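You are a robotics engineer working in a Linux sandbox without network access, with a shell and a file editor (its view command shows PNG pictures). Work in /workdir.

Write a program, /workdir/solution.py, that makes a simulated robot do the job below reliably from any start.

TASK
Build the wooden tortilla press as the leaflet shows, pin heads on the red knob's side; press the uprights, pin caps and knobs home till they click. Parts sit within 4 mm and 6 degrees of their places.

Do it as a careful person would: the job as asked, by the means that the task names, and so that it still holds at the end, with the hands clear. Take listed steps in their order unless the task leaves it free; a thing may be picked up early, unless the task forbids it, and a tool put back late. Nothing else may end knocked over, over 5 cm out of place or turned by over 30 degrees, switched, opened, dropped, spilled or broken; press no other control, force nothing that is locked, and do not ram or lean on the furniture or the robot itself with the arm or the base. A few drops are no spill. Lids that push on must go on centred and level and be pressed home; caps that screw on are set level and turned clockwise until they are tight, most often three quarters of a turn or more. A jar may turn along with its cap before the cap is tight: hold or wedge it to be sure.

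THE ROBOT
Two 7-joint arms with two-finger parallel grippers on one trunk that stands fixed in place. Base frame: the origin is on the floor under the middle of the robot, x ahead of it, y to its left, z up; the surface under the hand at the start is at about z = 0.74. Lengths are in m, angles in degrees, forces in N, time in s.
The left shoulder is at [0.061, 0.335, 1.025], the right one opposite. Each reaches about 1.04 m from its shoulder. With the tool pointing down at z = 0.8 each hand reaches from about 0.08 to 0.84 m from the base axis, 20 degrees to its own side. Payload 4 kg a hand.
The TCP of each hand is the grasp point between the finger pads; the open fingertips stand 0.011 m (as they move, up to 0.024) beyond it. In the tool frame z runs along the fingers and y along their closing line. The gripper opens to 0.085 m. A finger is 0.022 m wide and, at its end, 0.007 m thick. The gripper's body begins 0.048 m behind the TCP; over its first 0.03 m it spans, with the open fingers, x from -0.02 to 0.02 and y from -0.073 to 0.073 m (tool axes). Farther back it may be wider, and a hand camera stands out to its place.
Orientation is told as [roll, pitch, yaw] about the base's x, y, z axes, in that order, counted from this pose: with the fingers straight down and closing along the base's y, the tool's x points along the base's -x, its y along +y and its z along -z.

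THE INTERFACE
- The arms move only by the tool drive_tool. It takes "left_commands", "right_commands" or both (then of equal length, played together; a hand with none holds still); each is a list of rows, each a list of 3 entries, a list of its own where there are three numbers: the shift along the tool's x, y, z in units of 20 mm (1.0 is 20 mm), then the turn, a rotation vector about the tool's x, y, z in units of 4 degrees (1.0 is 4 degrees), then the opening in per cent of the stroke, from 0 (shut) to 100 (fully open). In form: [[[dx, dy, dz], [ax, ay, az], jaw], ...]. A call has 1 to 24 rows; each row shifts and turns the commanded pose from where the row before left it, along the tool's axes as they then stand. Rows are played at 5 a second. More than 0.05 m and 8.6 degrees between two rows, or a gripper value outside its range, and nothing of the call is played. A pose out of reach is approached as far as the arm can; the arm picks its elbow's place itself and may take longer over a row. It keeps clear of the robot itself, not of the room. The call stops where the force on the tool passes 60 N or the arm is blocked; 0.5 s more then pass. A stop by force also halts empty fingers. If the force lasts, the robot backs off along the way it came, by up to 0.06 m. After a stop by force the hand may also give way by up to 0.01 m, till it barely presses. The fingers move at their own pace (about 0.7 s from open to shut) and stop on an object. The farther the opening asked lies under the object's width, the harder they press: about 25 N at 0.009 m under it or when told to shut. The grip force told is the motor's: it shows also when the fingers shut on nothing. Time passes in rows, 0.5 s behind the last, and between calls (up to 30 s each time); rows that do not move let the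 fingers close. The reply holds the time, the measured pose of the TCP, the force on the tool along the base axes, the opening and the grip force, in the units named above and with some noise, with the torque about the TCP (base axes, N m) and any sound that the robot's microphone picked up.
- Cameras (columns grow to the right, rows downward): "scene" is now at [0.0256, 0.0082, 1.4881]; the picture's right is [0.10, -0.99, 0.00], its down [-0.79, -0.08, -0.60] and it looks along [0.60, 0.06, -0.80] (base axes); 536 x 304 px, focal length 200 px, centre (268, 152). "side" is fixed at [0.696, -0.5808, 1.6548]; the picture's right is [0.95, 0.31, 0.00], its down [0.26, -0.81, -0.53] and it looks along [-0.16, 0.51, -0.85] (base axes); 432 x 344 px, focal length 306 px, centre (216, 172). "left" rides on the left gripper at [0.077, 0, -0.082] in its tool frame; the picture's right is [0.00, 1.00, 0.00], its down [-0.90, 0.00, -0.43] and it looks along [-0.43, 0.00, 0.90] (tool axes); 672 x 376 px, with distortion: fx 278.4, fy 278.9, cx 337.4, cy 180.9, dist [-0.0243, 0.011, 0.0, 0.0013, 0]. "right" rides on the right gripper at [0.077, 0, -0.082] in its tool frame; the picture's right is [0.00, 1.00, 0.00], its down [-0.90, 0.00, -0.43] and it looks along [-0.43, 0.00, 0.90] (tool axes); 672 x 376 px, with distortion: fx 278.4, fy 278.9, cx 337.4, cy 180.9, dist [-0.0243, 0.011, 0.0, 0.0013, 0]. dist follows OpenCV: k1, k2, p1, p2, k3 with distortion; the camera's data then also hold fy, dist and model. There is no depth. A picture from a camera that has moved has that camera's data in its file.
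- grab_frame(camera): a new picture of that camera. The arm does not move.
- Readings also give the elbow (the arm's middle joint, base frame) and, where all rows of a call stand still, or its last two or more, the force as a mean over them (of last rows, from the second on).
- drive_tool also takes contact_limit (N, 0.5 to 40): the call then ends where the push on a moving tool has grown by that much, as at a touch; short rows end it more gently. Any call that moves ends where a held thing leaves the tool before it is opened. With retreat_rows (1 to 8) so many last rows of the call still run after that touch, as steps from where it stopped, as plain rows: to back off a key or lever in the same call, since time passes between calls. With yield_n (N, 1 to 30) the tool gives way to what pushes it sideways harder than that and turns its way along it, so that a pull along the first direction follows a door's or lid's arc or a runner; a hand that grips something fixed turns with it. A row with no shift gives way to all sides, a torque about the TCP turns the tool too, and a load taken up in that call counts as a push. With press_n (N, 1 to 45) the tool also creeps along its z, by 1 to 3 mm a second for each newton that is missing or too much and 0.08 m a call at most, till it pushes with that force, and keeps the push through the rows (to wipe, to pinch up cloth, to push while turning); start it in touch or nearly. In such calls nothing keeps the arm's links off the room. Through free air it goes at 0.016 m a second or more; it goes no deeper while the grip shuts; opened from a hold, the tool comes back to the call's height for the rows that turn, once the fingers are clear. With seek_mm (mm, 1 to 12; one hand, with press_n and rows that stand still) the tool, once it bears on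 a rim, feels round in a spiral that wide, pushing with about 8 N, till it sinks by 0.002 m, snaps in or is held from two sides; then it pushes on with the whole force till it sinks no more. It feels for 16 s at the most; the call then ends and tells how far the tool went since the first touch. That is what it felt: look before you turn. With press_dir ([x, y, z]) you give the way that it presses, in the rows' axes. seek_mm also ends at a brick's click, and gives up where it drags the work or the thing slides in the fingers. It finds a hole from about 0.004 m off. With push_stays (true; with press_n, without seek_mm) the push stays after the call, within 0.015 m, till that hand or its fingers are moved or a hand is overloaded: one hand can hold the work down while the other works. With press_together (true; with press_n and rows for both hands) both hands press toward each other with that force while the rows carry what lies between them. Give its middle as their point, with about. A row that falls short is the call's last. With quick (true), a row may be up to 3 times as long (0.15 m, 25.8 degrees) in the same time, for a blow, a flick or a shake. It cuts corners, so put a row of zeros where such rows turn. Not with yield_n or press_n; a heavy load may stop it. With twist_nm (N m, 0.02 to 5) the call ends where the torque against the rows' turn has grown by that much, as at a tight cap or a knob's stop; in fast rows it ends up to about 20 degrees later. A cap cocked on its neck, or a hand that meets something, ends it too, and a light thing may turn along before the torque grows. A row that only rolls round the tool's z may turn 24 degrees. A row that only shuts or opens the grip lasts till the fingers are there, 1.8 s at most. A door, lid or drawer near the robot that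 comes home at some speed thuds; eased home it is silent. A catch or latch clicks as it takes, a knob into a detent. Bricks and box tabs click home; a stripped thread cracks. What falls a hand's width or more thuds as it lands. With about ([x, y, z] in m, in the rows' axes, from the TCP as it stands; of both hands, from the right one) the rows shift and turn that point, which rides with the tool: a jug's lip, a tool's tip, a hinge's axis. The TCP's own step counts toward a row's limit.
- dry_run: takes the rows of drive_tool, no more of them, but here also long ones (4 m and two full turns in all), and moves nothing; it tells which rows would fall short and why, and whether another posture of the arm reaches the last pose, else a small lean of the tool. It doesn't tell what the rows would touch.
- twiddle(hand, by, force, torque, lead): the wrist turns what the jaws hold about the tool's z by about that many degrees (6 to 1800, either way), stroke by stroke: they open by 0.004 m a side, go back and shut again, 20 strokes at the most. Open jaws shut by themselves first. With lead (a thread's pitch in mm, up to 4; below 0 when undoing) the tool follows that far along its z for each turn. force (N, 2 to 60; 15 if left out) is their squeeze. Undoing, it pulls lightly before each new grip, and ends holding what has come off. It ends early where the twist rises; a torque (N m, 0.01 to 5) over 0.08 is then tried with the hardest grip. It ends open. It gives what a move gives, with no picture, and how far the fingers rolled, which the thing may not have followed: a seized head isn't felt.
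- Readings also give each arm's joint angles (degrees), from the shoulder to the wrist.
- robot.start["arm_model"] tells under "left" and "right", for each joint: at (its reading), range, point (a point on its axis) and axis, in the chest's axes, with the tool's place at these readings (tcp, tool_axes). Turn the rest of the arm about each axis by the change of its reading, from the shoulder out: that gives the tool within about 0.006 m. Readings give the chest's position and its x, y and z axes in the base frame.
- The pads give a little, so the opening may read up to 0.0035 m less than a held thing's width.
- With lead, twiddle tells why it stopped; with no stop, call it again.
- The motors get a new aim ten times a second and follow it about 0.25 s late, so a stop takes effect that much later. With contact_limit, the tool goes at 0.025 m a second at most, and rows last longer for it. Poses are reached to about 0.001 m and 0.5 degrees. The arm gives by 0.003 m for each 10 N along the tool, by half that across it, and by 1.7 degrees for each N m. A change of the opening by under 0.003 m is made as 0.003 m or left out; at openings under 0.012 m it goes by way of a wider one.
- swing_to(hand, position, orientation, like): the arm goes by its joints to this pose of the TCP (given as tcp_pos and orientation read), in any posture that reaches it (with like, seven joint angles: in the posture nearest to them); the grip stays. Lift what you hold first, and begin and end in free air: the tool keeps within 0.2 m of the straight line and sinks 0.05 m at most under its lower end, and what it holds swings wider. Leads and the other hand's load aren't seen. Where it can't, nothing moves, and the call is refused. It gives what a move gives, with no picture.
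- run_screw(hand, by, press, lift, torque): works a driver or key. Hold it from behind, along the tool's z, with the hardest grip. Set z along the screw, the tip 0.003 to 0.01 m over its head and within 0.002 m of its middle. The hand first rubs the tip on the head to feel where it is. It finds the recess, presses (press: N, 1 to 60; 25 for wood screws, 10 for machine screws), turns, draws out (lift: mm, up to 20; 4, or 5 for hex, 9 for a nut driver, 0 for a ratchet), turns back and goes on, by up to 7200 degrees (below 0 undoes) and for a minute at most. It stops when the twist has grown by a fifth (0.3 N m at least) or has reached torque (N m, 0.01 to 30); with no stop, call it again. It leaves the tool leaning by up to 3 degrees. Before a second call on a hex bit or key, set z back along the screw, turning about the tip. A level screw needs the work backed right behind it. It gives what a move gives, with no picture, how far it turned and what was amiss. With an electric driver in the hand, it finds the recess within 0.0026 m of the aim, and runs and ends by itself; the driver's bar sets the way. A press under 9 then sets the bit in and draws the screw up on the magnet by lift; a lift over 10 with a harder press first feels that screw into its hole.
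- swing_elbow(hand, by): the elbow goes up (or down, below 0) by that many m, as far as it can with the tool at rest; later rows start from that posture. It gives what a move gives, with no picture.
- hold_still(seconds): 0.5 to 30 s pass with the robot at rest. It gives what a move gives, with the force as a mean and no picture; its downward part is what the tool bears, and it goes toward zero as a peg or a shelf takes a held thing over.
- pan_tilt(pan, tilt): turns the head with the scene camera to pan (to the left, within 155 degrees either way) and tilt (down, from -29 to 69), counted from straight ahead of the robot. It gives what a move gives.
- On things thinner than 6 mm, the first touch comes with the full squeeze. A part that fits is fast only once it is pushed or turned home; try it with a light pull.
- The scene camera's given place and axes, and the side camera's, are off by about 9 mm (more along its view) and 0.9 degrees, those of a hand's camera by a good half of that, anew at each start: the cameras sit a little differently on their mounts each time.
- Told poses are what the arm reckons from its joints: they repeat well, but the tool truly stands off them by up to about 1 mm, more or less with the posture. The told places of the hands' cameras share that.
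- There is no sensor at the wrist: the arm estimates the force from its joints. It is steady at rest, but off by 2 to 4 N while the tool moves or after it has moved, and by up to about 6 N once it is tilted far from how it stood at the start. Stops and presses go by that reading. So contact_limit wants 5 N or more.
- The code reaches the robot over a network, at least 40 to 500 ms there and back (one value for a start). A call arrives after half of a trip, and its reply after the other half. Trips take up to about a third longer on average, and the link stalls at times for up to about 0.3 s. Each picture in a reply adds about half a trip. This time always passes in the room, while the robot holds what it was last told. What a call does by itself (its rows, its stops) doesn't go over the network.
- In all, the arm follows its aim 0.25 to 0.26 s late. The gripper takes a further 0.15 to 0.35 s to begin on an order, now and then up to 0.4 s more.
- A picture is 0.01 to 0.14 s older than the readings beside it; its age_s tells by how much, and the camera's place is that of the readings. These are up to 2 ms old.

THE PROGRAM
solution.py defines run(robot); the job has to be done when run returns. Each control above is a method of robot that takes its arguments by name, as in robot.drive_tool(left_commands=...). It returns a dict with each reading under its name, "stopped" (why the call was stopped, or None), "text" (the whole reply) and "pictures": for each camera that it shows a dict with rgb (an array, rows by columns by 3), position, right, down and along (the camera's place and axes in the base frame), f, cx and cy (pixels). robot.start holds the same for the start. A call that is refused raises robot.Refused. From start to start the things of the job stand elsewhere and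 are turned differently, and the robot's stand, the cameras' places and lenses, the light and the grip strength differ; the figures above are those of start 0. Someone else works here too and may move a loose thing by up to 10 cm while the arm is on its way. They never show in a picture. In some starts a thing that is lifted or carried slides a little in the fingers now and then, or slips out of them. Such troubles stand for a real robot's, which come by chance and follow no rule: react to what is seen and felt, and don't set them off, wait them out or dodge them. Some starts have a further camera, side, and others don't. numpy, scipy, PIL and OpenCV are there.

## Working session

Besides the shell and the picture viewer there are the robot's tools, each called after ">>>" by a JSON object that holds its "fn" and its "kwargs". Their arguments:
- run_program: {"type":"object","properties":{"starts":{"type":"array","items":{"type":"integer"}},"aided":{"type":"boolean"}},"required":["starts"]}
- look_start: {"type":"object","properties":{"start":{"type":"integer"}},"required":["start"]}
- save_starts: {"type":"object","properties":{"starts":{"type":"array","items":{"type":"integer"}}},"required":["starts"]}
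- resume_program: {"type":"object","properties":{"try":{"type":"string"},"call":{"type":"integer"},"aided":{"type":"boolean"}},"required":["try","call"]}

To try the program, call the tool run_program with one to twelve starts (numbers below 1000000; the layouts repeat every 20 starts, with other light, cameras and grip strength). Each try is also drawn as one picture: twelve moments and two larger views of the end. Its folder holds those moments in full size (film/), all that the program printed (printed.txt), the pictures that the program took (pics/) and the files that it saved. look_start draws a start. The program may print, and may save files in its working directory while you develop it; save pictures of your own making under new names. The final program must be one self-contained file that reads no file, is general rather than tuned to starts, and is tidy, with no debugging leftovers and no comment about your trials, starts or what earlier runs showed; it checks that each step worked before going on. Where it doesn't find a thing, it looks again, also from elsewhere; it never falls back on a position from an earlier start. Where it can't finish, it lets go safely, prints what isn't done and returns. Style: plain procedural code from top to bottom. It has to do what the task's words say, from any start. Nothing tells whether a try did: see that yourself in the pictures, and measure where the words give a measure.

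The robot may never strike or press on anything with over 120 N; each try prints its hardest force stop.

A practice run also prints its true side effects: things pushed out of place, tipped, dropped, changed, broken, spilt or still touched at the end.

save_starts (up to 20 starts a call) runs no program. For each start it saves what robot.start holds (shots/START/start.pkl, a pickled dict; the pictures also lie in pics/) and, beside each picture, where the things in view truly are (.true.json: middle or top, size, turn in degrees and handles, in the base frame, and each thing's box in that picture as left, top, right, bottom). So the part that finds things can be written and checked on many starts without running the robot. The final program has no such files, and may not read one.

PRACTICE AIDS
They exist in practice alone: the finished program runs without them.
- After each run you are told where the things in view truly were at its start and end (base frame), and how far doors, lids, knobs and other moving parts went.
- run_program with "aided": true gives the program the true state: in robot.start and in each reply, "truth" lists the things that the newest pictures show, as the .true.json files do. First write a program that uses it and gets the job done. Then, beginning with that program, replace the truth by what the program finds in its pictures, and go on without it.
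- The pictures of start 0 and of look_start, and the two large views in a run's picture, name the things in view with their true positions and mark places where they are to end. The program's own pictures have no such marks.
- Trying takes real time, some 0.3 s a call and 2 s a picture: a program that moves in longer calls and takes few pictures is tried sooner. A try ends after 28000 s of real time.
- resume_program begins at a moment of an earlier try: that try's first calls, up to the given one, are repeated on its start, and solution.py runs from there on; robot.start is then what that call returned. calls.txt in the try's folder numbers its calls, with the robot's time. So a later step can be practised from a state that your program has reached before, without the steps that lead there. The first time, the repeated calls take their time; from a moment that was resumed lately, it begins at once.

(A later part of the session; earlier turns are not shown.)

View /workdir/pics/scenes.png

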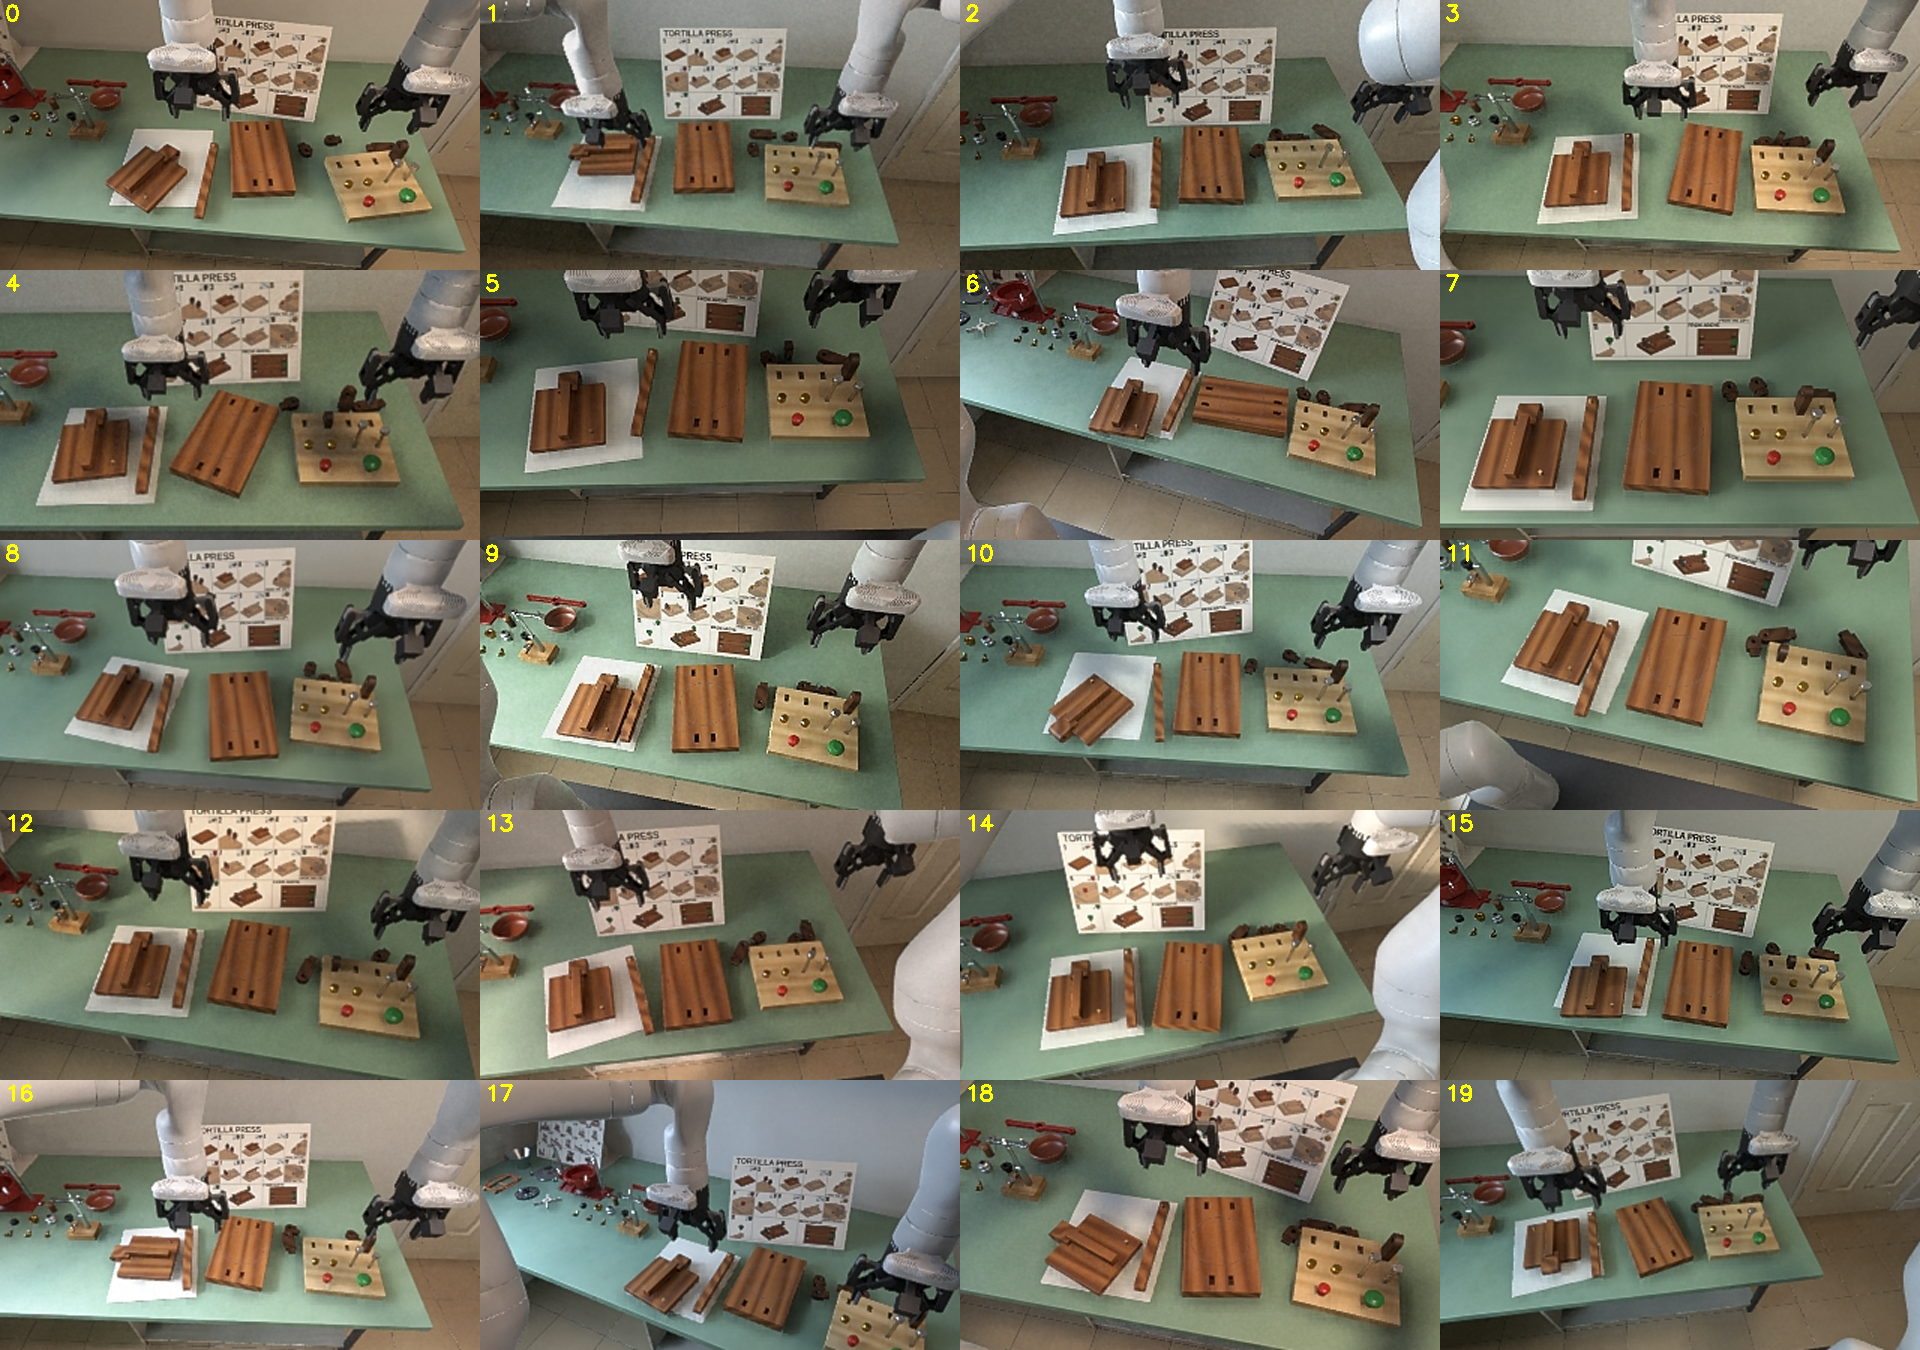

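```bash
cd /workdir; for n in "tortilla" "press plate" "press lever" "socket" "leaflet" "parts board" ; do echo == $n; awk -v n="$n" '/^START/{s=$2} index($0,n){print s, $0}' tab.txt | sed -E 's/ +/ /g; s/[a-z ]+\[/ [/; s/\] \[[^]]*\]/]/' ; done; echo; awk '/^START/{s=$2} /cheek|lever post/{print s, $0}' tab.txt | sed -E 's/ +/ /g; s/\] \[[^]]*\]/]/; s/\[0.7[45], [0-9.]*\]//' | awk '{ if ($1!=p) printf "\n%s: ", $1; p=$1; $1=""; $2=""; printf "%s |", $0}'; grep START tab.txt | cut -c1-130
```

```text
== tortilla
0 [0.629, -0.008, 0.756] -83.0 0 [0.74, 0.772] 
1 [0.675, 0.103, 0.756] 97.0 0 [0.74, 0.772] 
2 [0.661, -0.069, 0.756] -94.0 0 [0.74, 0.772] 
3 [0.5, -0.058, 0.756] 81.0 0 [0.74, 0.772] 
4 [0.603, 0.024, 0.756] -113.0 0 [0.74, 0.772] 
5 [0.521, -0.005, 0.756] -96.0 0 [0.74, 0.772] 
6 [0.661, 0.07, 0.756] 5.0 0 [0.74, 0.772] 
7 [0.482, 0.013, 0.756] -94.0 0 [0.74, 0.772] 
8 [0.504, 0.044, 0.756] 98.0 0 [0.74, 0.772] 
9 [0.441, 0.138, 0.756] -78.0 0 [0.74, 0.772] 
10 [0.535, 0.02, 0.756] -90.0 0 [0.74, 0.772] 
11 [0.427, 0.109, 0.756] -91.0 0 [0.74, 0.772] 
12 [0.579, 0.099, 0.756] -92.0 0 [0.74, 0.772] 
13 [0.48, -0.012, 0.756] -88.0 0 [0.74, 0.772] 
14 [0.457, -0.085, 0.756] -106.0 0 [0.74, 0.772] 
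15 [0.559, -0.009, 0.756] -93.0 0 [0.74, 0.772] 
16 [0.624, 0.0, 0.756] -100.0 0 [0.74, 0.772] 
17 [0.678, 0.159, 0.756] 89.0 0 [0.74, 0.772] 
18 [0.507, 0.051, 0.756] -80.0 0 [0.74, 0.772] 
19 [0.589, -0.02, 0.756] 105.0 0 [0.74, 0.772] 
== press plate
0 [0.537, 0.31, 0.769] -119.0 0 [0.746, 0.793] [[0.523, 0.317, 0.782]]
1 [0.651, 0.424, 0.769] 7.0 0 [0.746, 0.793] [[0.653, 0.409, 0.782]]
2 [0.601, 0.267, 0.769] -85.0 0 [0.746, 0.793] [[0.586, 0.266, 0.782]]
3 [0.459, 0.315, 0.769] -84.0 0 [0.746, 0.793] [[0.444, 0.313, 0.782]]
4 [0.589, 0.361, 0.769] -82.0 0 [0.746, 0.793] [[0.574, 0.36, 0.782]]
5 [0.465, 0.342, 0.769] -83.0 0 [0.746, 0.793] [[0.45, 0.34, 0.782]]
6 [0.543, 0.41, 0.769] -83.0 0 [0.746, 0.793] [[0.528, 0.408, 0.782]]
7 [0.45, 0.342, 0.769] -90.0 0 [0.746, 0.793] [[0.435, 0.342, 0.782]]
8 [0.54, 0.414, 0.769] -99.0 0 [0.746, 0.793] [[0.525, 0.416, 0.782]]
9 [0.385, 0.443, 0.769] -89.0 0 [0.746, 0.793] [[0.37, 0.443, 0.782]]
10 [0.442, 0.362, 0.769] 55.0 0 [0.746, 0.793] [[0.454, 0.353, 0.782]]
11 [0.43, 0.402, 0.769] -95.0 0 [0.746, 0.793] [[0.415, 0.404, 0.782]]
12 [0.523, 0.414, 0.769] -84.0 0 [0.746, 0.793] [[0.508, 0.412, 0.782]]
13 [0.48, 0.308, 0.769] -81.0 0 [0.746, 0.793] [[0.465, 0.306, 0.782]]
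14 [0.488, 0.231, 0.769] -92.0 0 [0.746, 0.793] [[0.473, 0.231, 0.782]]
15 [0.506, 0.296, 0.769] -84.0 0 [0.746, 0.793] [[0.491, 0.295, 0.782]]
16 [0.583, 0.324, 0.769] -2.0 0 [0.746, 0.793] [[0.582, 0.309, 0.782]]
17 [0.565, 0.462, 0.769] -99.0 0 [0.746, 0.793] [[0.55, 0.464, 0.782]]
18 [0.431, 0.37, 0.769] -21.0 0 [0.746, 0.793] [[0.426, 0.356, 0.782]]
19 [0.574, 0.303, 0.769] 95.0 0 [0.746, 0.793] [[0.589, 0.305, 0.782]]
== press lever
0 [0.529, 0.141, 0.765] -92.0 0 [0.746, 0.784] 
1 [0.606, 0.282, 0.765] -88.0 0 [0.746, 0.784] 
2 [0.636, 0.094, 0.764] -90.0 15 [0.74, 0.788] 
3 [0.473, 0.176, 0.765] -84.0 0 [0.746, 0.784] 
4 [0.575, 0.221, 0.765] -89.0 0 [0.746, 0.784] 
5 [0.518, 0.161, 0.763] -95.0 6 [0.74, 0.787] 
6 [0.624, 0.265, 0.765] -90.0 0 [0.746, 0.784] 
7 [0.449, 0.202, 0.765] -90.0 0 [0.746, 0.784] 
8 [0.491, 0.272, 0.765] -88.0 0 [0.746, 0.784] 
9 [0.419, 0.334, 0.765] -89.0 0 [0.746, 0.784] 
10 [0.496, 0.164, 0.762] -80.0 7 [0.74, 0.784] 
11 [0.375, 0.296, 0.765] -90.0 0 [0.746, 0.784] 
12 [0.535, 0.274, 0.765] -84.0 0 [0.746, 0.784] 
13 [0.455, 0.144, 0.765] -76.0 0 [0.746, 0.784] 
14 [0.482, 0.091, 0.765] -92.0 0 [0.746, 0.784] 
15 [0.574, 0.165, 0.765] -90.0 0 [0.746, 0.784] 
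16 [0.59, 0.179, 0.765] -83.0 0 [0.746, 0.784] 
17 [0.619, 0.313, 0.765] -91.0 0 [0.746, 0.784] 
18 [0.474, 0.215, 0.765] -90.0 0 [0.746, 0.784] 
19 [0.574, 0.173, 0.765] -84.0 0 [0.746, 0.784] 
== socket
0 [0.555, -0.345, 0.754] -78.0 0 [0.74, 0.768] 
1 [0.625, -0.21, 0.754] -90.0 0 [0.74, 0.768] 
2 [0.625, -0.36, 0.754] -90.0 0 [0.74, 0.768] 
3 [0.466, -0.304, 0.754] -91.0 0 [0.74, 0.768] 
4 [0.575, -0.26, 0.754] -90.0 0 [0.74, 0.768] 
5 [0.481, -0.265, 0.754] -92.0 0 [0.74, 0.768] 
7 [0.475, -0.26, 0.754] -90.0 0 [0.74, 0.768] 
8 [0.523, -0.218, 0.754] -94.0 0 [0.74, 0.768] 
9 [0.429, -0.175, 0.754] -93.0 0 [0.74, 0.768] 
10 [0.525, -0.26, 0.754] -90.0 0 [0.74, 0.768] 
11 [0.425, -0.21, 0.754] -90.0 0 [0.74, 0.768] 
12 [0.525, -0.21, 0.754] -90.0 0 [0.74, 0.768] 
13 [0.475, -0.31, 0.754] -90.0 0 [0.74, 0.768] 
14 [0.475, -0.36, 0.754] -90.0 0 [0.74, 0.768] 
15 [0.575, -0.31, 0.754] -90.0 0 [0.74, 0.768] 
16 [0.569, -0.32, 0.754] -94.0 0 [0.74, 0.768] 
17 [0.628, -0.165, 0.754] -93.0 0 [0.74, 0.768] 
18 [0.478, -0.256, 0.754] -94.0 0 [0.74, 0.768] 
19 [0.575, -0.31, 0.754] -90.0 0 [0.74, 0.768] 
== leaflet
3 [0.822, -0.054, 0.873] -89.0 0 [0.74, 1.005] 
4 [0.916, 0.031, 0.873] -87.0 0 [0.74, 1.005] 
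5 [0.829, 0.061, 0.873] -98.0 0 [0.74, 1.005] 
7 [0.823, 0.014, 0.873] -89.0 0 [0.74, 1.005] 
9 [0.741, 0.211, 0.873] -88.0 0 [0.74, 1.005] 
10 [0.854, 0.113, 0.873] -78.0 0 [0.74, 1.005] 
11 [0.784, 0.09, 0.873] -98.0 0 [0.74, 1.005] 
13 [0.797, 0.079, 0.873] -88.0 0 [0.74, 1.005] 
14 [0.792, 0.02, 0.873] -99.0 0 [0.74, 1.005] 
18 [0.841, 0.007, 0.873] -105.0 0 [0.74, 1.005] 
== parts board
0 [0.582, 0.278, 0.743] -87.0 0 [0.74, 0.746] 
1 [0.603, 0.387, 0.743] -88.0 0 [0.74, 0.746] 
2 [0.604, 0.232, 0.743] -85.0 0 [0.74, 0.746] 
3 [0.462, 0.28, 0.743] -84.0 0 [0.74, 0.746] 
4 [0.574, 0.326, 0.743] -89.0 0 [0.74, 0.746] 
5 [0.469, 0.307, 0.743] -83.0 0 [0.74, 0.746] 
6 [0.625, 0.37, 0.743] -90.0 0 [0.74, 0.746] 
7 [0.45, 0.307, 0.743] -90.0 0 [0.74, 0.746] 
8 [0.535, 0.379, 0.743] -99.0 0 [0.74, 0.746] 
9 [0.418, 0.439, 0.743] -89.0 0 [0.74, 0.746] 
10 [0.523, 0.334, 0.743] -91.0 0 [0.74, 0.746] 
11 [0.427, 0.367, 0.743] -95.0 0 [0.74, 0.746] 
12 [0.526, 0.379, 0.743] -84.0 0 [0.74, 0.746] 
13 [0.472, 0.272, 0.743] -77.0 0 [0.74, 0.746] 
14 [0.487, 0.196, 0.743] -92.0 0 [0.74, 0.746] 
15 [0.575, 0.27, 0.743] -90.0 0 [0.74, 0.746] 
16 [0.579, 0.284, 0.743] -83.0 0 [0.74, 0.746] 
17 [0.621, 0.418, 0.743] -91.0 0 [0.74, 0.746] 
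18 [0.475, 0.32, 0.743] -90.0 0 [0.74, 0.746] 
19 [0.583, 0.295, 0.743] -81.0 0 [0.74, 0.746] 

  cheek [0.674, -0.152, 0.749] 28.0 90 |  cheek [0.722, -0.244, 0.749] -75.0 90 |  post [0.641, -0.413, 0.798] -78.0 0 |  post [0.701, -0.397, 0.749] 95.0 90 |
1:   cheek [0.718, -0.056, 0.749] -165.0 90 |  cheek [0.791, -0.179, 0.749] 109.0 90 |  post [0.753, -0.3, 0.749] 94.0 90 |  post [0.794, -0.087, 0.749] -90.0 90 |
2:   cheek [0.708, -0.219, 0.749] 130.0 90 |  cheek [0.773, -0.288, 0.749] 143.0 90 |  post [0.752, -0.349, 0.749] -89.0 90 |  post [0.778, -0.46, 0.749] 40.0 90 |
3:   cheek [0.6, -0.235, 0.749] 103.0 90 |  cheek [0.602, -0.279, 0.768] 60.0 0 |  post [0.535, -0.39, 0.798] -91.0 0 |  post [0.601, -0.334, 0.749] -72.0 90 |
4:   cheek [0.645, -0.232, 0.778] -90.0 0 |  cheek [0.73, -0.145, 0.749] 113.0 90 |  post [0.706, -0.289, 0.788] -36.0 0 |  post [0.723, -0.361, 0.749] -74.0 90 |
5:   cheek [0.62, -0.163, 0.749] 22.0 90 |  cheek [0.643, -0.219, 0.758] -91.0 90 |  post [0.548, -0.352, 0.798] -92.0 0 |  post [0.615, -0.341, 0.749] -117.0 90 |
6:   cheek [0.779, -0.113, 0.749] 32.0 90 |  cheek [0.781, -0.177, 0.749] -156.0 90 |  post [0.695, -0.295, 0.798] -90.0 0 |  post [0.763, -0.273, 0.749] 107.0 90 |
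7:   cheek [0.613, -0.133, 0.749] -172.0 90 |  cheek [0.629, -0.207, 0.749] -154.0 90 |  post [0.545, -0.288, 0.798] -90.0 0 |  post [0.6, -0.347, 0.749] -83.0 90 |
8:   cheek [0.649, -0.208, 0.749] -94.0 90 |  cheek [0.691, -0.161, 0.749] 161.0 90 |  post [0.587, -0.307, 0.798] -94.0 0 |  post [0.69, -0.266, 0.749] -171.0 90 |
9:   cheek [0.554, -0.214, 0.749] 71.0 90 |  cheek [0.561, -0.152, 0.749] -97.0 90 |  post [0.494, -0.263, 0.798] -93.0 0 |  post [0.509, -0.021, 0.749] -4.0 90 |
10:   cheek [0.646, -0.104, 0.749] 160.0 90 |  cheek [0.694, -0.232, 0.749] -128.0 90 |  post [0.595, -0.345, 0.798] -90.0 0 |  post [0.661, -0.317, 0.749] 93.0 90 |
11:   cheek [0.495, -0.125, 0.778] -90.0 0 |  cheek [0.52, -0.06, 0.749] -163.0 90 |  post [0.565, -0.112, 0.749] -71.0 90 |  post [0.575, -0.299, 0.749] 33.0 90 |
12:   cheek [0.595, -0.125, 0.778] -90.0 0 |  cheek [0.67, -0.257, 0.749] -43.0 90 |  post [0.588, -0.055, 0.749] -19.0 90 |  post [0.595, -0.295, 0.798] -90.0 0 |
13:   cheek [0.608, -0.351, 0.749] 131.0 90 |  cheek [0.628, -0.236, 0.749] 117.0 90 |  post [0.574, -0.166, 0.749] 150.0 90 |  post [0.641, -0.405, 0.749] -3.0 90 |
14:   cheek [0.607, -0.423, 0.749] -129.0 90 |  cheek [0.61, -0.362, 0.749] -55.0 90 |  post [0.545, -0.445, 0.798] -90.0 0 |  post [0.618, -0.278, 0.749] -53.0 90 |
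15:   cheek [0.645, -0.282, 0.778] -90.0 0 |  cheek [0.719, -0.242, 0.749] -152.0 90 |  post [0.654, -0.152, 0.749] -10.0 90 |  post [0.718, -0.408, 0.749] -100.0 90 |
16:   cheek [0.705, -0.391, 0.749] -148.0 90 |  cheek [0.729, -0.179, 0.749] -121.0 90 |  post [0.633, -0.41, 0.798] -94.0 0 |  post [0.669, -0.163, 0.749] -170.0 90 |
17:   cheek [0.711, 0.0, 0.749] -70.0 90 |  cheek [0.757, 0.011, 0.749] -161.0 90 |  post [0.694, -0.253, 0.798] -93.0 0 |  post [0.761, -0.091, 0.749] 90.0 90 |
18:   cheek [0.57, -0.123, 0.749] 153.0 90 |  cheek [0.603, -0.266, 0.749] -79.0 90 |  post [0.542, -0.346, 0.798] -94.0 0 |  post [0.61, -0.19, 0.749] 72.0 90 |
19:   cheek [0.699, -0.198, 0.749] -73.0 90 |  cheek [0.735, -0.32, 0.749] 158.0 90 |  post [0.711, -0.408, 0.749] 101.0 90 |  post [0.72, -0.255, 0.749] 52.0 90 |START 0 ['scene', 'right', 'left', 'side'] [0.4455, 0.1143, 1.0926] [0.4812, -0.2531, 1.0517] [-0.0001, -0.0001, 1.0247] [5.7, 52.
START 1 ['scene', 'right', 'left', 'side'] [0.4785, 0.257, 0.9976] [0.5023, -0.2075, 1.0159] [-0.0001, 0.0001, 1.0248] [4.9, 50.4]
START 2 ['scene', 'right', 'left', 'side'] [0.539, 0.069, 1.0882] [0.5514, -0.4247, 1.0151] [-0.0, -0.0001, 1.025] [-2.6, 49.6]
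START 3 ['scene', 'right', 'left', 'side'] [0.4558, 0.062, 1.0152] [0.53, -0.3266, 0.9963] [0.0001, -0.0, 1.0247] [2.4, 57.0]
START 4 ['scene', 'right', 'left', 'side'] [0.5294, 0.123, 0.9906] [0.4693, -0.2747, 1.0444] [0.0001, -0.0001, 1.0249] [0.8, 52.5]
START 5 ['scene', 'right', 'left', 'side'] [0.4426, 0.1235, 1.0427] [0.486, -0.2437, 1.0182] [-0.0001, 0.0001, 1.0248] [-1.6, 63.8
START 6 ['scene', 'right', 'left', 'side'] [0.4148, 0.1975, 1.0903] [0.3074, -0.5752, 1.0619] [-0.0001, 0.0, 1.0247] [17.7, 55.2]
START 7 ['scene', 'right', 'left', 'side'] [0.5212, 0.1538, 1.0219] [0.5073, -0.368, 1.0151] [0.0001, -0.0, 1.0248] [-0.4, 58.6]
START 8 ['scene', 'right', 'left', 'side'] [0.4342, 0.152, 1.0968] [0.4189, -0.1899, 1.0967] [-0.0, 0.0001, 1.0248] [5.2, 55.3]
START 9 ['scene', 'right', 'left', 'side'] [0.4997, 0.2135, 1.0609] [0.4389, -0.1375, 1.0683] [-0.0001, 0.0001, 1.0249] [9.7, 59.9
START 10 ['scene', 'right', 'left', 'side'] [0.5086, 0.1915, 0.993] [0.4837, -0.249, 1.0228] [-0.0, -0.0, 1.0248] [3.8, 57.3]
START 11 ['scene', 'right', 'left', 'side'] [0.5286, 0.2949, 1.0253] [0.5235, -0.1461, 1.0255] [0.0, -0.0001, 1.0249] [12.7, 66.2]
START 12 ['scene', 'right', 'left', 'side'] [0.4894, 0.2355, 1.0538] [0.5033, -0.2055, 1.0091] [-0.0001, 0.0001, 1.0247] [11.1, 55
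START 13 ['scene', 'right', 'left', 'side'] [0.5267, 0.1338, 1.0314] [0.5012, -0.3989, 1.0629] [-0.0001, 0.0001, 1.025] [-6.0, 57.
START 14 ['scene', 'right', 'left', 'side'] [0.5436, 0.0047, 1.0882] [0.46, -0.4264, 1.0427] [0.0001, -0.0, 1.0246] [-11.4, 58.3]
START 15 ['scene', 'right', 'left', 'side'] [0.4416, 0.1281, 1.0398] [0.467, -0.278, 1.0521] [0.0, -0.0001, 1.0249] [6.0, 54.1]
START 16 ['scene', 'right', 'left', 'side'] [0.4488, 0.1008, 1.05] [0.4399, -0.32, 1.0554] [-0.0001, -0.0001, 1.0249] [2.2, 51.1]
START 17 ['scene', 'right', 'left', 'side'] [0.46, 0.2895, 1.0673] [0.4497, -0.096, 1.0609] [0.0001, 0.0, 1.0249] [24.5, 43.5]
START 18 ['scene', 'right', 'left', 'side'] [0.4392, 0.1369, 1.0764] [0.504, -0.203, 1.0136] [0.0, 0.0002, 1.025] [10.9, 57.8]
START 19 ['scene', 'right', 'left', 'side'] [0.4392, 0.1357, 1.0711] [0.482, -0.2508, 1.0451] [-0.0, 0.0001, 1.0248] [-6.6, 54.6]
```

```bash
cd /workdir; cat > lib0.py <<'E'
import numpy as np, cv2, pickle
from scipy.spatial.transform import Rotation as Rot
R0=np.diag([-1.,1.,-1.])
S={}
def rot(o): return Rot.from_euler('xyz',o,degrees=True).as_matrix()@R0
def ori(R): return Rot.from_matrix(R@R0).as_euler('xyz',degrees=True)
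def init(robot):
    S['robot']=robot; S['r']=robot.start; S['jaw']={h:min(100,robot.start[h+'_finger_gap']/0.085*100) for h in('left','right')}; S['n']=0
def pose(h):
    r=S['r']; return np.array(r[h+'_tcp_pos']),rot(r[h+'_orientation'])
def rows_to(p0,Ra,p1,Rb,jaw,step=0.04,astep=8,n=None):
    rv=Rot.from_matrix(Ra.T@Rb).as_rotvec()
    n=n or max(1,int(np.ceil(max(np.linalg.norm(p1-p0)/step,np.degrees(np.linalg.norm(rv))/astep))))
    rows=[];R=Ra
    for i in range(n):
        rows.append([list(R.T@(p1-p0)/n/0.02),list(np.degrees(rv)/n/4),jaw]); R=R@Rot.from_rotvec(rv/n).as_matrix()
    return rows
def drive(h,rows,**k):
    for i in range(0,len(rows),24):
        S['r']=S['robot'].drive_tool(**{h+'_commands':rows[i:i+24]},**k)
        if S['r']['stopped']: print('STOP',S['r']['stopped']); break
    return S['r']
def move(h,p,R=None,jaw=None,step=0.04,**k):
    p0,Ra=pose(h)
    if jaw is not None: S['jaw'][h]=jaw
    return drive(h,rows_to(p0,Ra,np.array(p,float),Ra if R is None else R,S['jaw'][h],step),**k)
def snap(c,tag=''):
    r=S['robot'].grab_frame(camera=c)
    pic=r['pictures'][c]
    pickle.dump(dict(pic=pic,r={k:v for k,v in S['r'].items() if k!='pictures'},truth=r.get('truth')),open('snap_%03d_%s%s.pkl'%(S['n'],c,tag),'wb')); S['n']+=1
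    return pic
def cam_pose(target,look,dist,up=(0,0,1)):
    "tool pose so that the camera looks along look at target, picture upside down"
    a=np.array(look,float);a/=np.linalg.norm(a)
    d=np.array(up,float); d-=a*(a@d); d/=np.linalg.norm(d)
    r=np.cross(d,a)
    C=np.array([[0,1,0],[-0.9025,0,-0.4307],[-0.4307,0,0.9025]]).T
    R=np.array([r,d,a]).T@C.T
    return np.array(target)-a*dist-R@np.array([0.077,0,-0.082]),R
E
cat > main.py <<'E'
def run(robot):
    init(robot)
    print(robot.start['text'])
    r=move('left',[0.45,0.35,1.05]); print(r['text']); print(r.keys(), r['pictures'].keys())
    c=np.array([0.80,-0.054,0.873])
    n=np.array([np.cos(np.radians(30)),0,-np.sin(np.radians(30))]); u=np.array([np.sin(np.radians(30)),0,np.cos(np.radians(30))])
    p,R=cam_pose(c+u*0.03,n,0.33); print(p,ori(R))
    r=move('right',p,R); print(r['text']); snap('right')
    for du in (0.11,0.03,-0.05):
        for dy in (0.12,0,-0.12):
            p,R=cam_pose(c+u*du+[0,dy,0],n,0.21)
            r=move('right',p,R); print(p,r['right_tcp_pos'],r['right_orientation'],r['clock']); snap('right')
E
cat lib0.py main.py > solution.py
```

```text
(no output)
```

>>> {"fn": "run_program", "kwargs": {"starts": [3], "aided": true}}

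```text
start 3: the program ran to its end; ended at 33 s after 21 calls; force stops 0; side effects: none; picture: runs/003_start3/film.png
truly, at the start (base frame, m): tortilla press base middle [0.5, -0.058, 0.756], turned 81.0 degrees; long pin middle [0.461, -0.332, 0.802], turned -91.0 degrees; short pin middle [0.46, -0.389, 0.79], turned -91.0 degrees; press plate middle [0.459, 0.315, 0.769], turned -84.0 degrees; press lever middle [0.473, 0.176, 0.765], turned -84.0 degrees; hinge cheek middle [0.602, -0.279, 0.768], turned 60.0 degrees; hinge cheek middle [0.6, -0.235, 0.749], turned 103.0 degrees; lever post middle [0.601, -0.334, 0.749], turned -72.0 degrees; lever post middle [0.535, -0.39, 0.798], turned -91.0 degrees; pin cap middle [0.461, -0.276, 0.776], turned -91.0 degrees; pin cap middle [0.462, -0.219, 0.776], turned -91.0 degrees; small red knob middle [0.397, -0.249, 0.782], turned -91.0 degrees; large green knob middle [0.396, -0.354, 0.786], turned -91.0 degrees; socket block middle [0.466, -0.304, 0.754], turned -91.0 degrees; parts board middle [0.462, 0.28, 0.743], turned -84.0 degrees; leaflet middle [0.822, -0.054, 0.873], turned -89.0 degrees
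truly, at the end (base frame, m): tortilla press base middle [0.5, -0.058, 0.756], turned 81.0 degrees; long pin middle [0.461, -0.332, 0.802], turned -91.0 degrees; short pin middle [0.46, -0.389, 0.79], turned -91.0 degrees; press plate middle [0.459, 0.315, 0.769], turned -84.0 degrees; press lever middle [0.473, 0.176, 0.765], turned -84.0 degrees; hinge cheek middle [0.602, -0.279, 0.768], turned 60.0 degrees; hinge cheek middle [0.6, -0.235, 0.749], turned 103.0 degrees; lever post middle [0.601, -0.334, 0.749], turned -72.0 degrees; lever post middle [0.535, -0.39, 0.798], turned -91.0 degrees; pin cap middle [0.461, -0.276, 0.776], turned -91.0 degrees; pin cap middle [0.462, -0.219, 0.776], turned -91.0 degrees; small red knob middle [0.397, -0.249, 0.782], turned -91.0 degrees; large green knob middle [0.396, -0.354, 0.786], turned -91.0 degrees; leaflet middle [0.822, -0.054, 0.873], turned -89.0 degrees; socket block middle [0.466, -0.304, 0.754], turned -91.0 degrees; parts board middle [0.462, 0.28, 0.743], turned -84.0 degrees
 0.2]
right_ft_torque: [0.1, -0.06, 0.09]
right_finger_gap: 0.0852
right_gripper_force: 0.1
right_joint angles: [-32.8, 35.3, -57.1, 83.4, 29.8, 77.4, 154.1]
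right_elbow: [0.2559, -0.466, 1.371]
left joints allow a turn about the tool's z of: [0.0, -360.0]
chest position: [0.0001, -0.0, 1.0247]
chest axes: [[1.0, 0.0, 0.0], [0.0, 1.0, 0.0], [0.0, 0.0, 1.0]]
head pan, tilt: [2.4, 57.0]
dict_keys(['stopped', 'text', 'clock', 'left_tcp_pos', 'left_orientation', 'left_force', 'left_ft_torque', 'left_finger_gap', 'left_gripper_force', 'left_joint angles', 'left_elbow', 'right_tcp_pos', 'right_orientation', 'right_force', 'right_ft_torque', 'right_finger_gap', 'right_gripper_force', 'right_joint angles', 'right_elbow', "left joints allow a turn about the tool's z of", 'chest position', 'chest axes', 'head pan, tilt', 'truth', 'pictures']) dict_keys([])
[ 0.63911016 -0.054       1.03999282] [  0.        -34.4882051   0.       ]
clock: 5.0
left_tcp_pos: [0.4496, 0.3498, 1.0502]
left_orientation: [0.0, 0.0, 0.1]
left_force: [0.0, -1.2, 1.5]
left_ft_torque: [0.09, -0.05, -0.09]
left_finger_gap: 0.0852
left_gripper_force: 0.0
left_joint angles: [-27.0, 14.1, -30.6, 91.7, 7.3, 76.2, 175.3]
left_elbow: [0.1451, 0.381, 1.4339]
right_tcp_pos: [0.6384, -0.0528, 1.0403]
right_orientation: [0.2, -34.2, -0.3]
right_force: [0.0, -1.2, -0.9]
right_ft_torque: [0.05, -0.14, 0.23]
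right_finger_gap: 0.0852
right_gripper_force: 0.1
right_joint angles: [9.0, 33.7, -43.2, 80.7, 55.7, 57.1, 112.6]
right_elbow: [0.288, -0.301, 1.3768]
right joints allow a turn about the tool's z of: [360.0, -70.0]
chest position: [0.0001, -0.0, 1.0247]
chest axes: [[1.0, 0.0, 0.0], [0.0, 1.0, 0.0], [0.0, 0.0, 1.0]]
head pan, tilt: [2.4, 57.0]
[0.78303321 0.066      1.04927485] [0.7826, 0.0654, 1.0495] [-0.1, -34.6, 0.2] 8.0
[ 0.78303321 -0.054       1.04927485] [0.7836, -0.0528, 1.0483] [-0.1, -34.7, 0.2] 11.1
[ 0.78303321 -0.174       1.04927485] [0.7829, -0.1746, 1.0504] [-0.1, -34.7, 0.1] 13.5
[0.74303321 0.066      0.97999282] [0.7434, 0.0648, 0.9813] [0.0, -34.3, 0.0] 17.2
[ 0.74303321 -0.054       0.97999282] [0.7423, -0.0525, 0.9789] [0.0, -34.4, 0.0] 20.4
[ 0.74303321 -0.174       0.97999282] [0.7437, -0.1748, 0.9805] [0.1, -34.5, 0.0] 22.9
[0.70303321 0.066      0.91071078] [0.7032, 0.0653, 0.9113] [0.1, -34.4, 0.0] 26.6
[ 0.70303321 -0.054       0.91071078] [0.7032, -0.0525, 0.9103] [-0.1, -34.6, 0.0] 29.4
[ 0.70303321 -0.174       0.91071078] [0.7012, -0.1729, 0.9106] [0.0, -34.6, 0.1] 31.8
```

```bash
cd /workdir; ls runs/003_start3 runs/003_start3/pics; cat runs/003_start3/calls.txt | cut -c1-200 | head; python3 -c "
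import cv2,numpy as np,glob
fs=sorted(glob.glob('runs/003_start3/pics/*right.png'))
print(fs)
fs=fs[1:]
im=cv2.imread(fs[0])[::-1,::-1]
cv2.imwrite('pics/a.png',cv2.resize(im,None,fx=2.5,fy=2.5,interpolation=cv2.INTER_CUBIC))
"
```

```text
runs/003_start3:
calls.txt
film
film.png
pics
printed.txt
snap_000_right.pkl
snap_001_right.pkl
snap_002_right.pkl
snap_003_right.pkl
snap_004_right.pkl
snap_005_right.pkl
snap_006_right.pkl
snap_007_right.pkl
snap_008_right.pkl
snap_009_right.pkl
solution.py

runs/003_start3/pics:
000_left.json
000_left.png
000_right.json
000_right.png
000_scene.json
000_scene.png
000_side.json
000_side.png
004_right.json
004_right.png
006_right.json
006_right.png
009_right.json
009_right.png
011_right.json
011_right.png
014_right.json
014_right.png
016_right.json
016_right.png
019_right.json
019_right.png
021_right.json
021_right.png
024_right.json
024_right.png
026_right.json
026_right.png
1 2.5 s drive_tool
2 5.0 s drive_tool
3 5.5 s grab_frame
4 8.0 s drive_tool
5 8.4 s grab_frame
6 11.1 s drive_tool
7 11.4 s grab_frame
8 13.5 s drive_tool
9 13.9 s grab_frame
10 17.2 s drive_tool
['runs/003_start3/pics/000_right.png', 'runs/003_start3/pics/004_right.png', 'runs/003_start3/pics/006_right.png', 'runs/003_start3/pics/009_right.png', 'runs/003_start3/pics/011_right.png', 'runs/003_start3/pics/014_right.png', 'runs/003_start3/pics/016_right.png', 'runs/003_start3/pics/019_right.png', 'runs/003_start3/pics/021_right.png', 'runs/003_start3/pics/024_right.png', 'runs/003_start3/pics/026_right.png']
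```

View /workdir/pics/a.png

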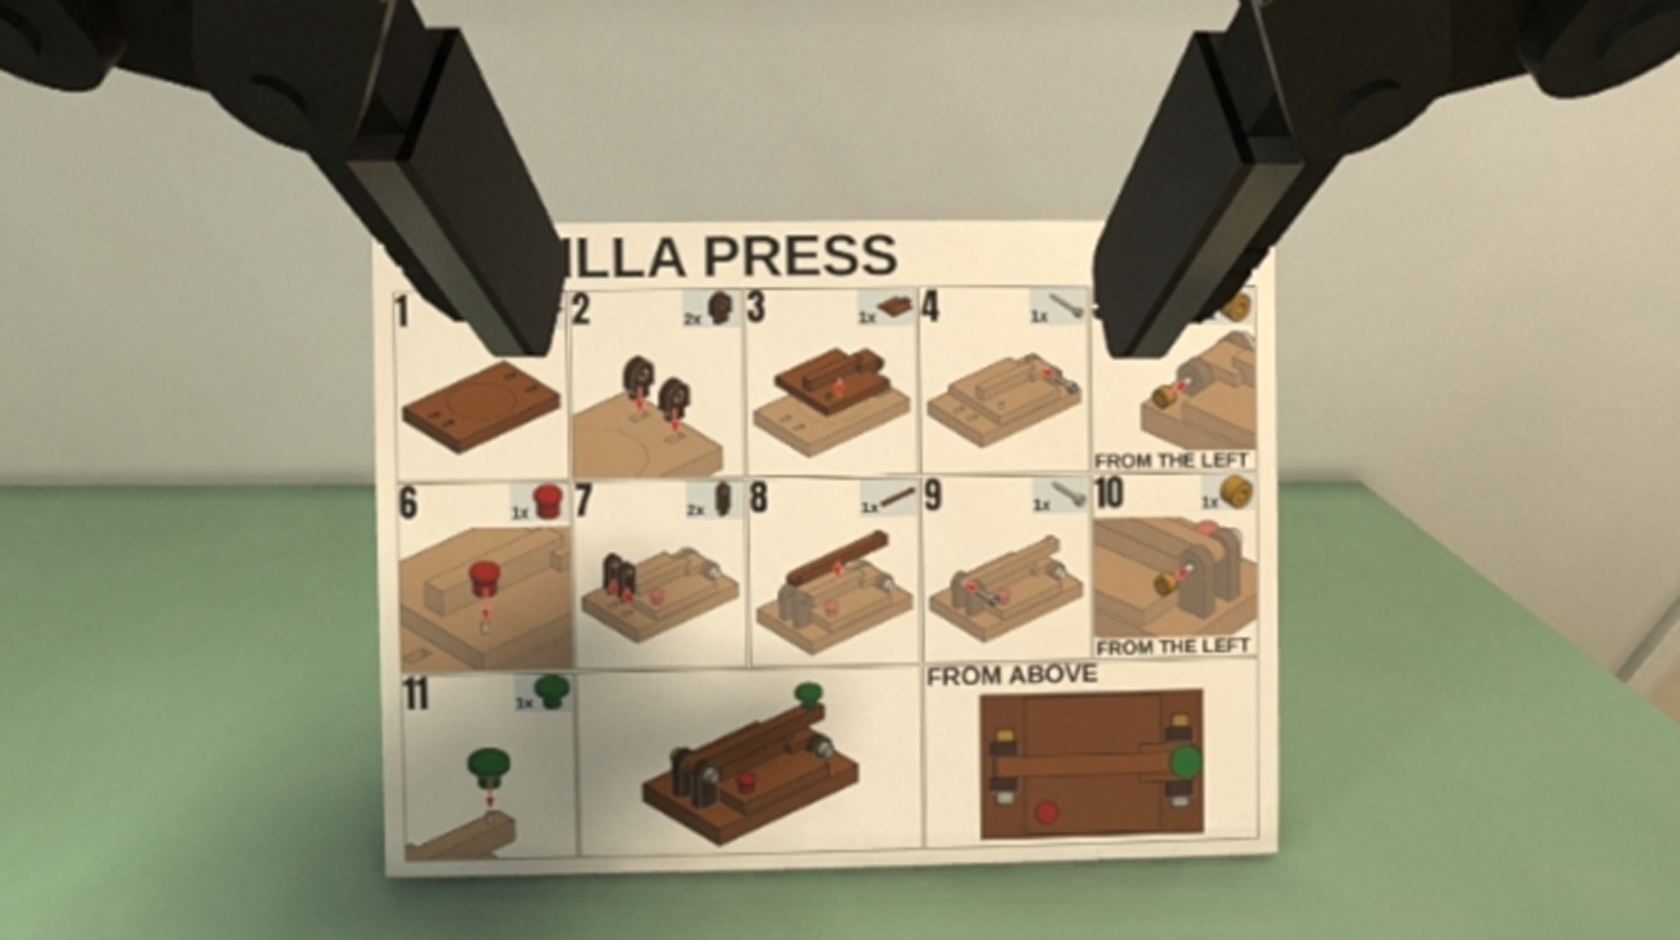

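```bash
cd /workdir; python3 -c "
import cv2,numpy as np,glob
fs=sorted(glob.glob('runs/003_start3/pics/*right.png'))[2:]
ims=[cv2.resize(cv2.imread(f)[::-1,::-1][120:,120:550],None,fx=2,fy=2,interpolation=cv2.INTER_CUBIC) for f in fs]
cv2.imwrite('pics/a.png',np.vstack([np.hstack([ims[0],ims[2]]),np.hstack([ims[6],ims[8]])]))
"
```

```text
(no output)
```

View /workdir/pics/a.png

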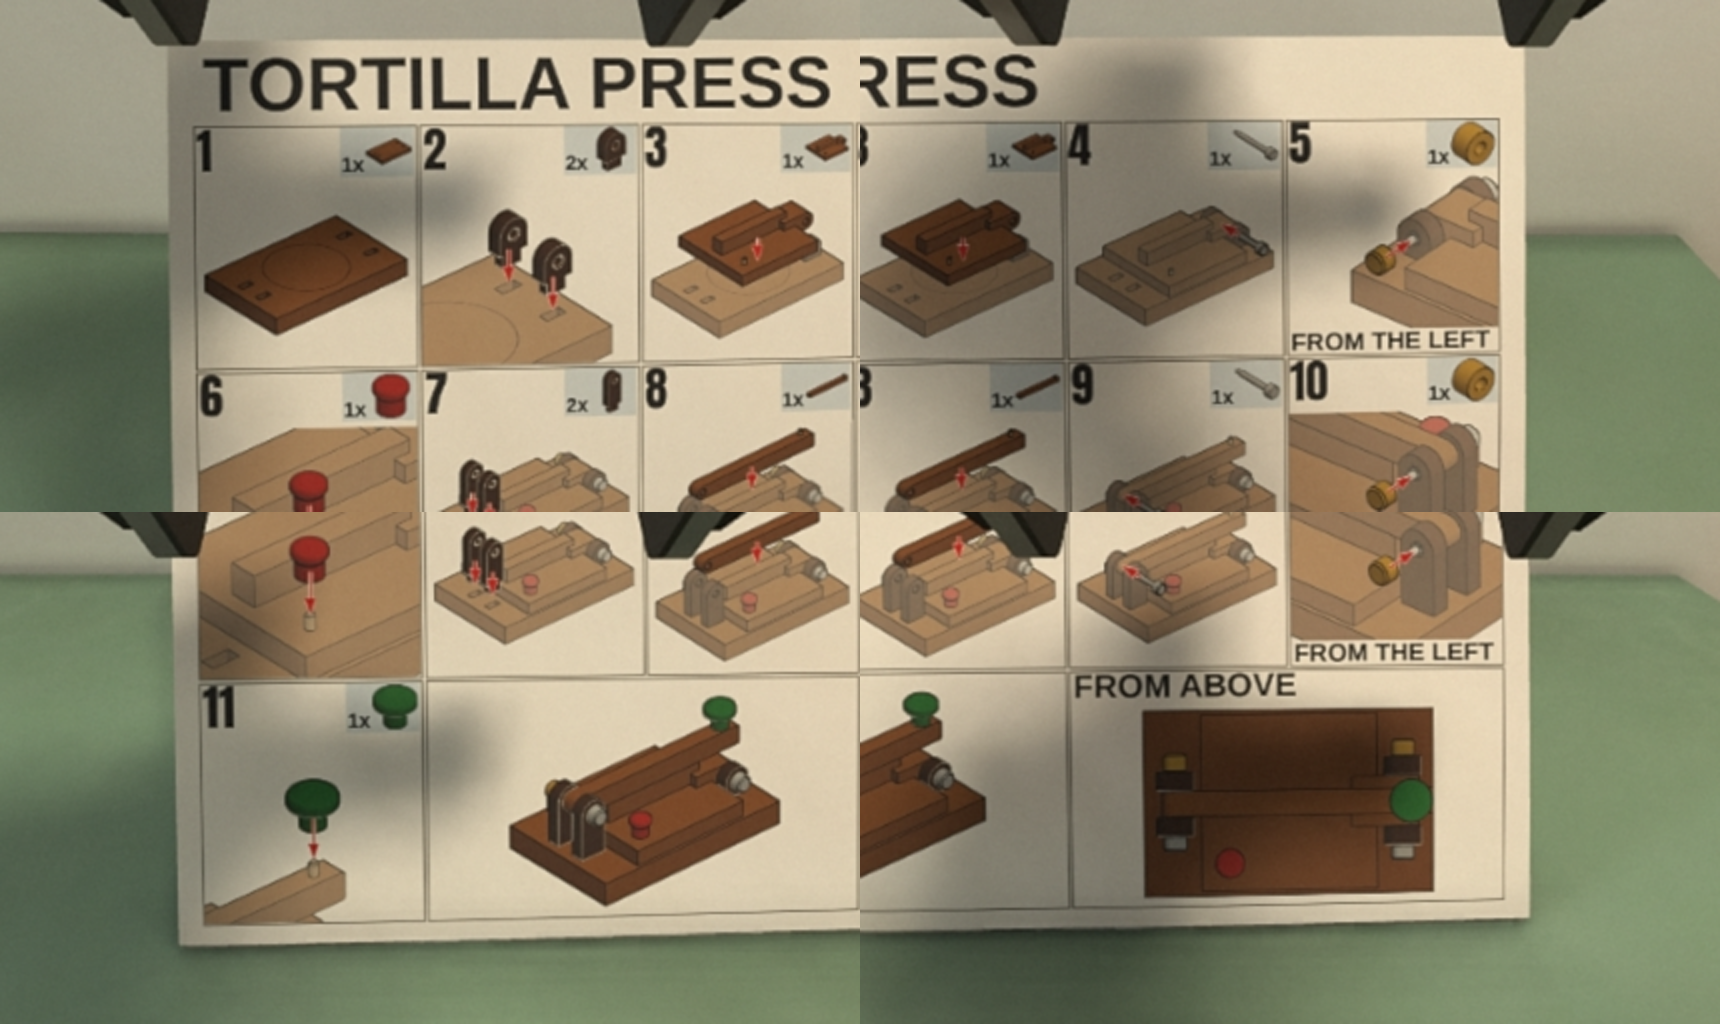

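```bash
cd /workdir; cat > main.py <<'E'
def run(robot):
    init(robot)
    T={}
    for t in robot.start['truth']: T.setdefault(t['name'],[]).append(t)
    print(T)
    def view(h,c,el,az,d,tag):
        e=np.radians(el);a=np.radians(az)
        look=np.array([np.cos(e)*np.cos(a),np.cos(e)*np.sin(a),-np.sin(e)])
        up=np.array([np.sin(e)*np.cos(a),np.sin(e)*np.sin(a),np.cos(e)])
        p,R=cam_pose(c,look,d,up)
        p0,_=pose(h)
        if np.linalg.norm(p0[:2]-p[:2])>0.03 and p0[2]<0.89: move(h,[p0[0],p0[1],0.89])
        r=move(h,[p[0],p[1],max(p[2],0.89)],R); r=move(h,p,R); robot.hold_still(seconds=0.5); print(tag,p,r[h+'_tcp_pos'],r[h+'_orientation'],r['clock']); snap(h,'_'+tag)
    move('left',[0.45,0.35,1.05])
    b=np.array(T['tortilla press base'][0]['centre']); y=np.radians(T['tortilla press base'][0]['yaw']); v=np.array([-np.sin(y),np.cos(y),0])
    view('right',b,90,0,0.30,'base')
    view('right',b+v*0.115+[0,0,0.016],90,0,0.14,'baseA')
    view('right',b-v*0.115+[0,0,0.016],90,0,0.14,'baseB')
    for i,t in enumerate(T['hinge cheek']+T['lever post']):
        view('right',np.array(t['centre']),90,0,0.16,'up%d'%i)
    s=np.array(T['socket block'][0]['centre'])
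    view('right',s,90,0,0.30,'block')
    view('right',s+[0,0,0.03],45,0,0.25,'block')
    view('right',s+[0,0,0.03],45,70,0.25,'block')
    view('right',s+[0.1,0,0.03],45,-60,0.22,'block')
    move('right',[0.45,-0.35,1.05],R0)
    p=np.array(T['press plate'][0]['centre']); l=np.array(T['press lever'][0]['centre'])
    view('left',(p+l)/2,90,0,0.30,'plate')
    view('left',p,45,0,0.25,'plate')
    view('left',p,45,-80,0.25,'plate')
    view('left',p+[0.09,0,0],35,-80,0.20,'plate')
    view('left',l+[0.11,0,0],35,-80,0.18,'lever')
    view('left',l+[-0.11,0,0],35,-80,0.18,'lever')
E
cat lib0.py main.py > solution.py
```

```text
(no output)
```

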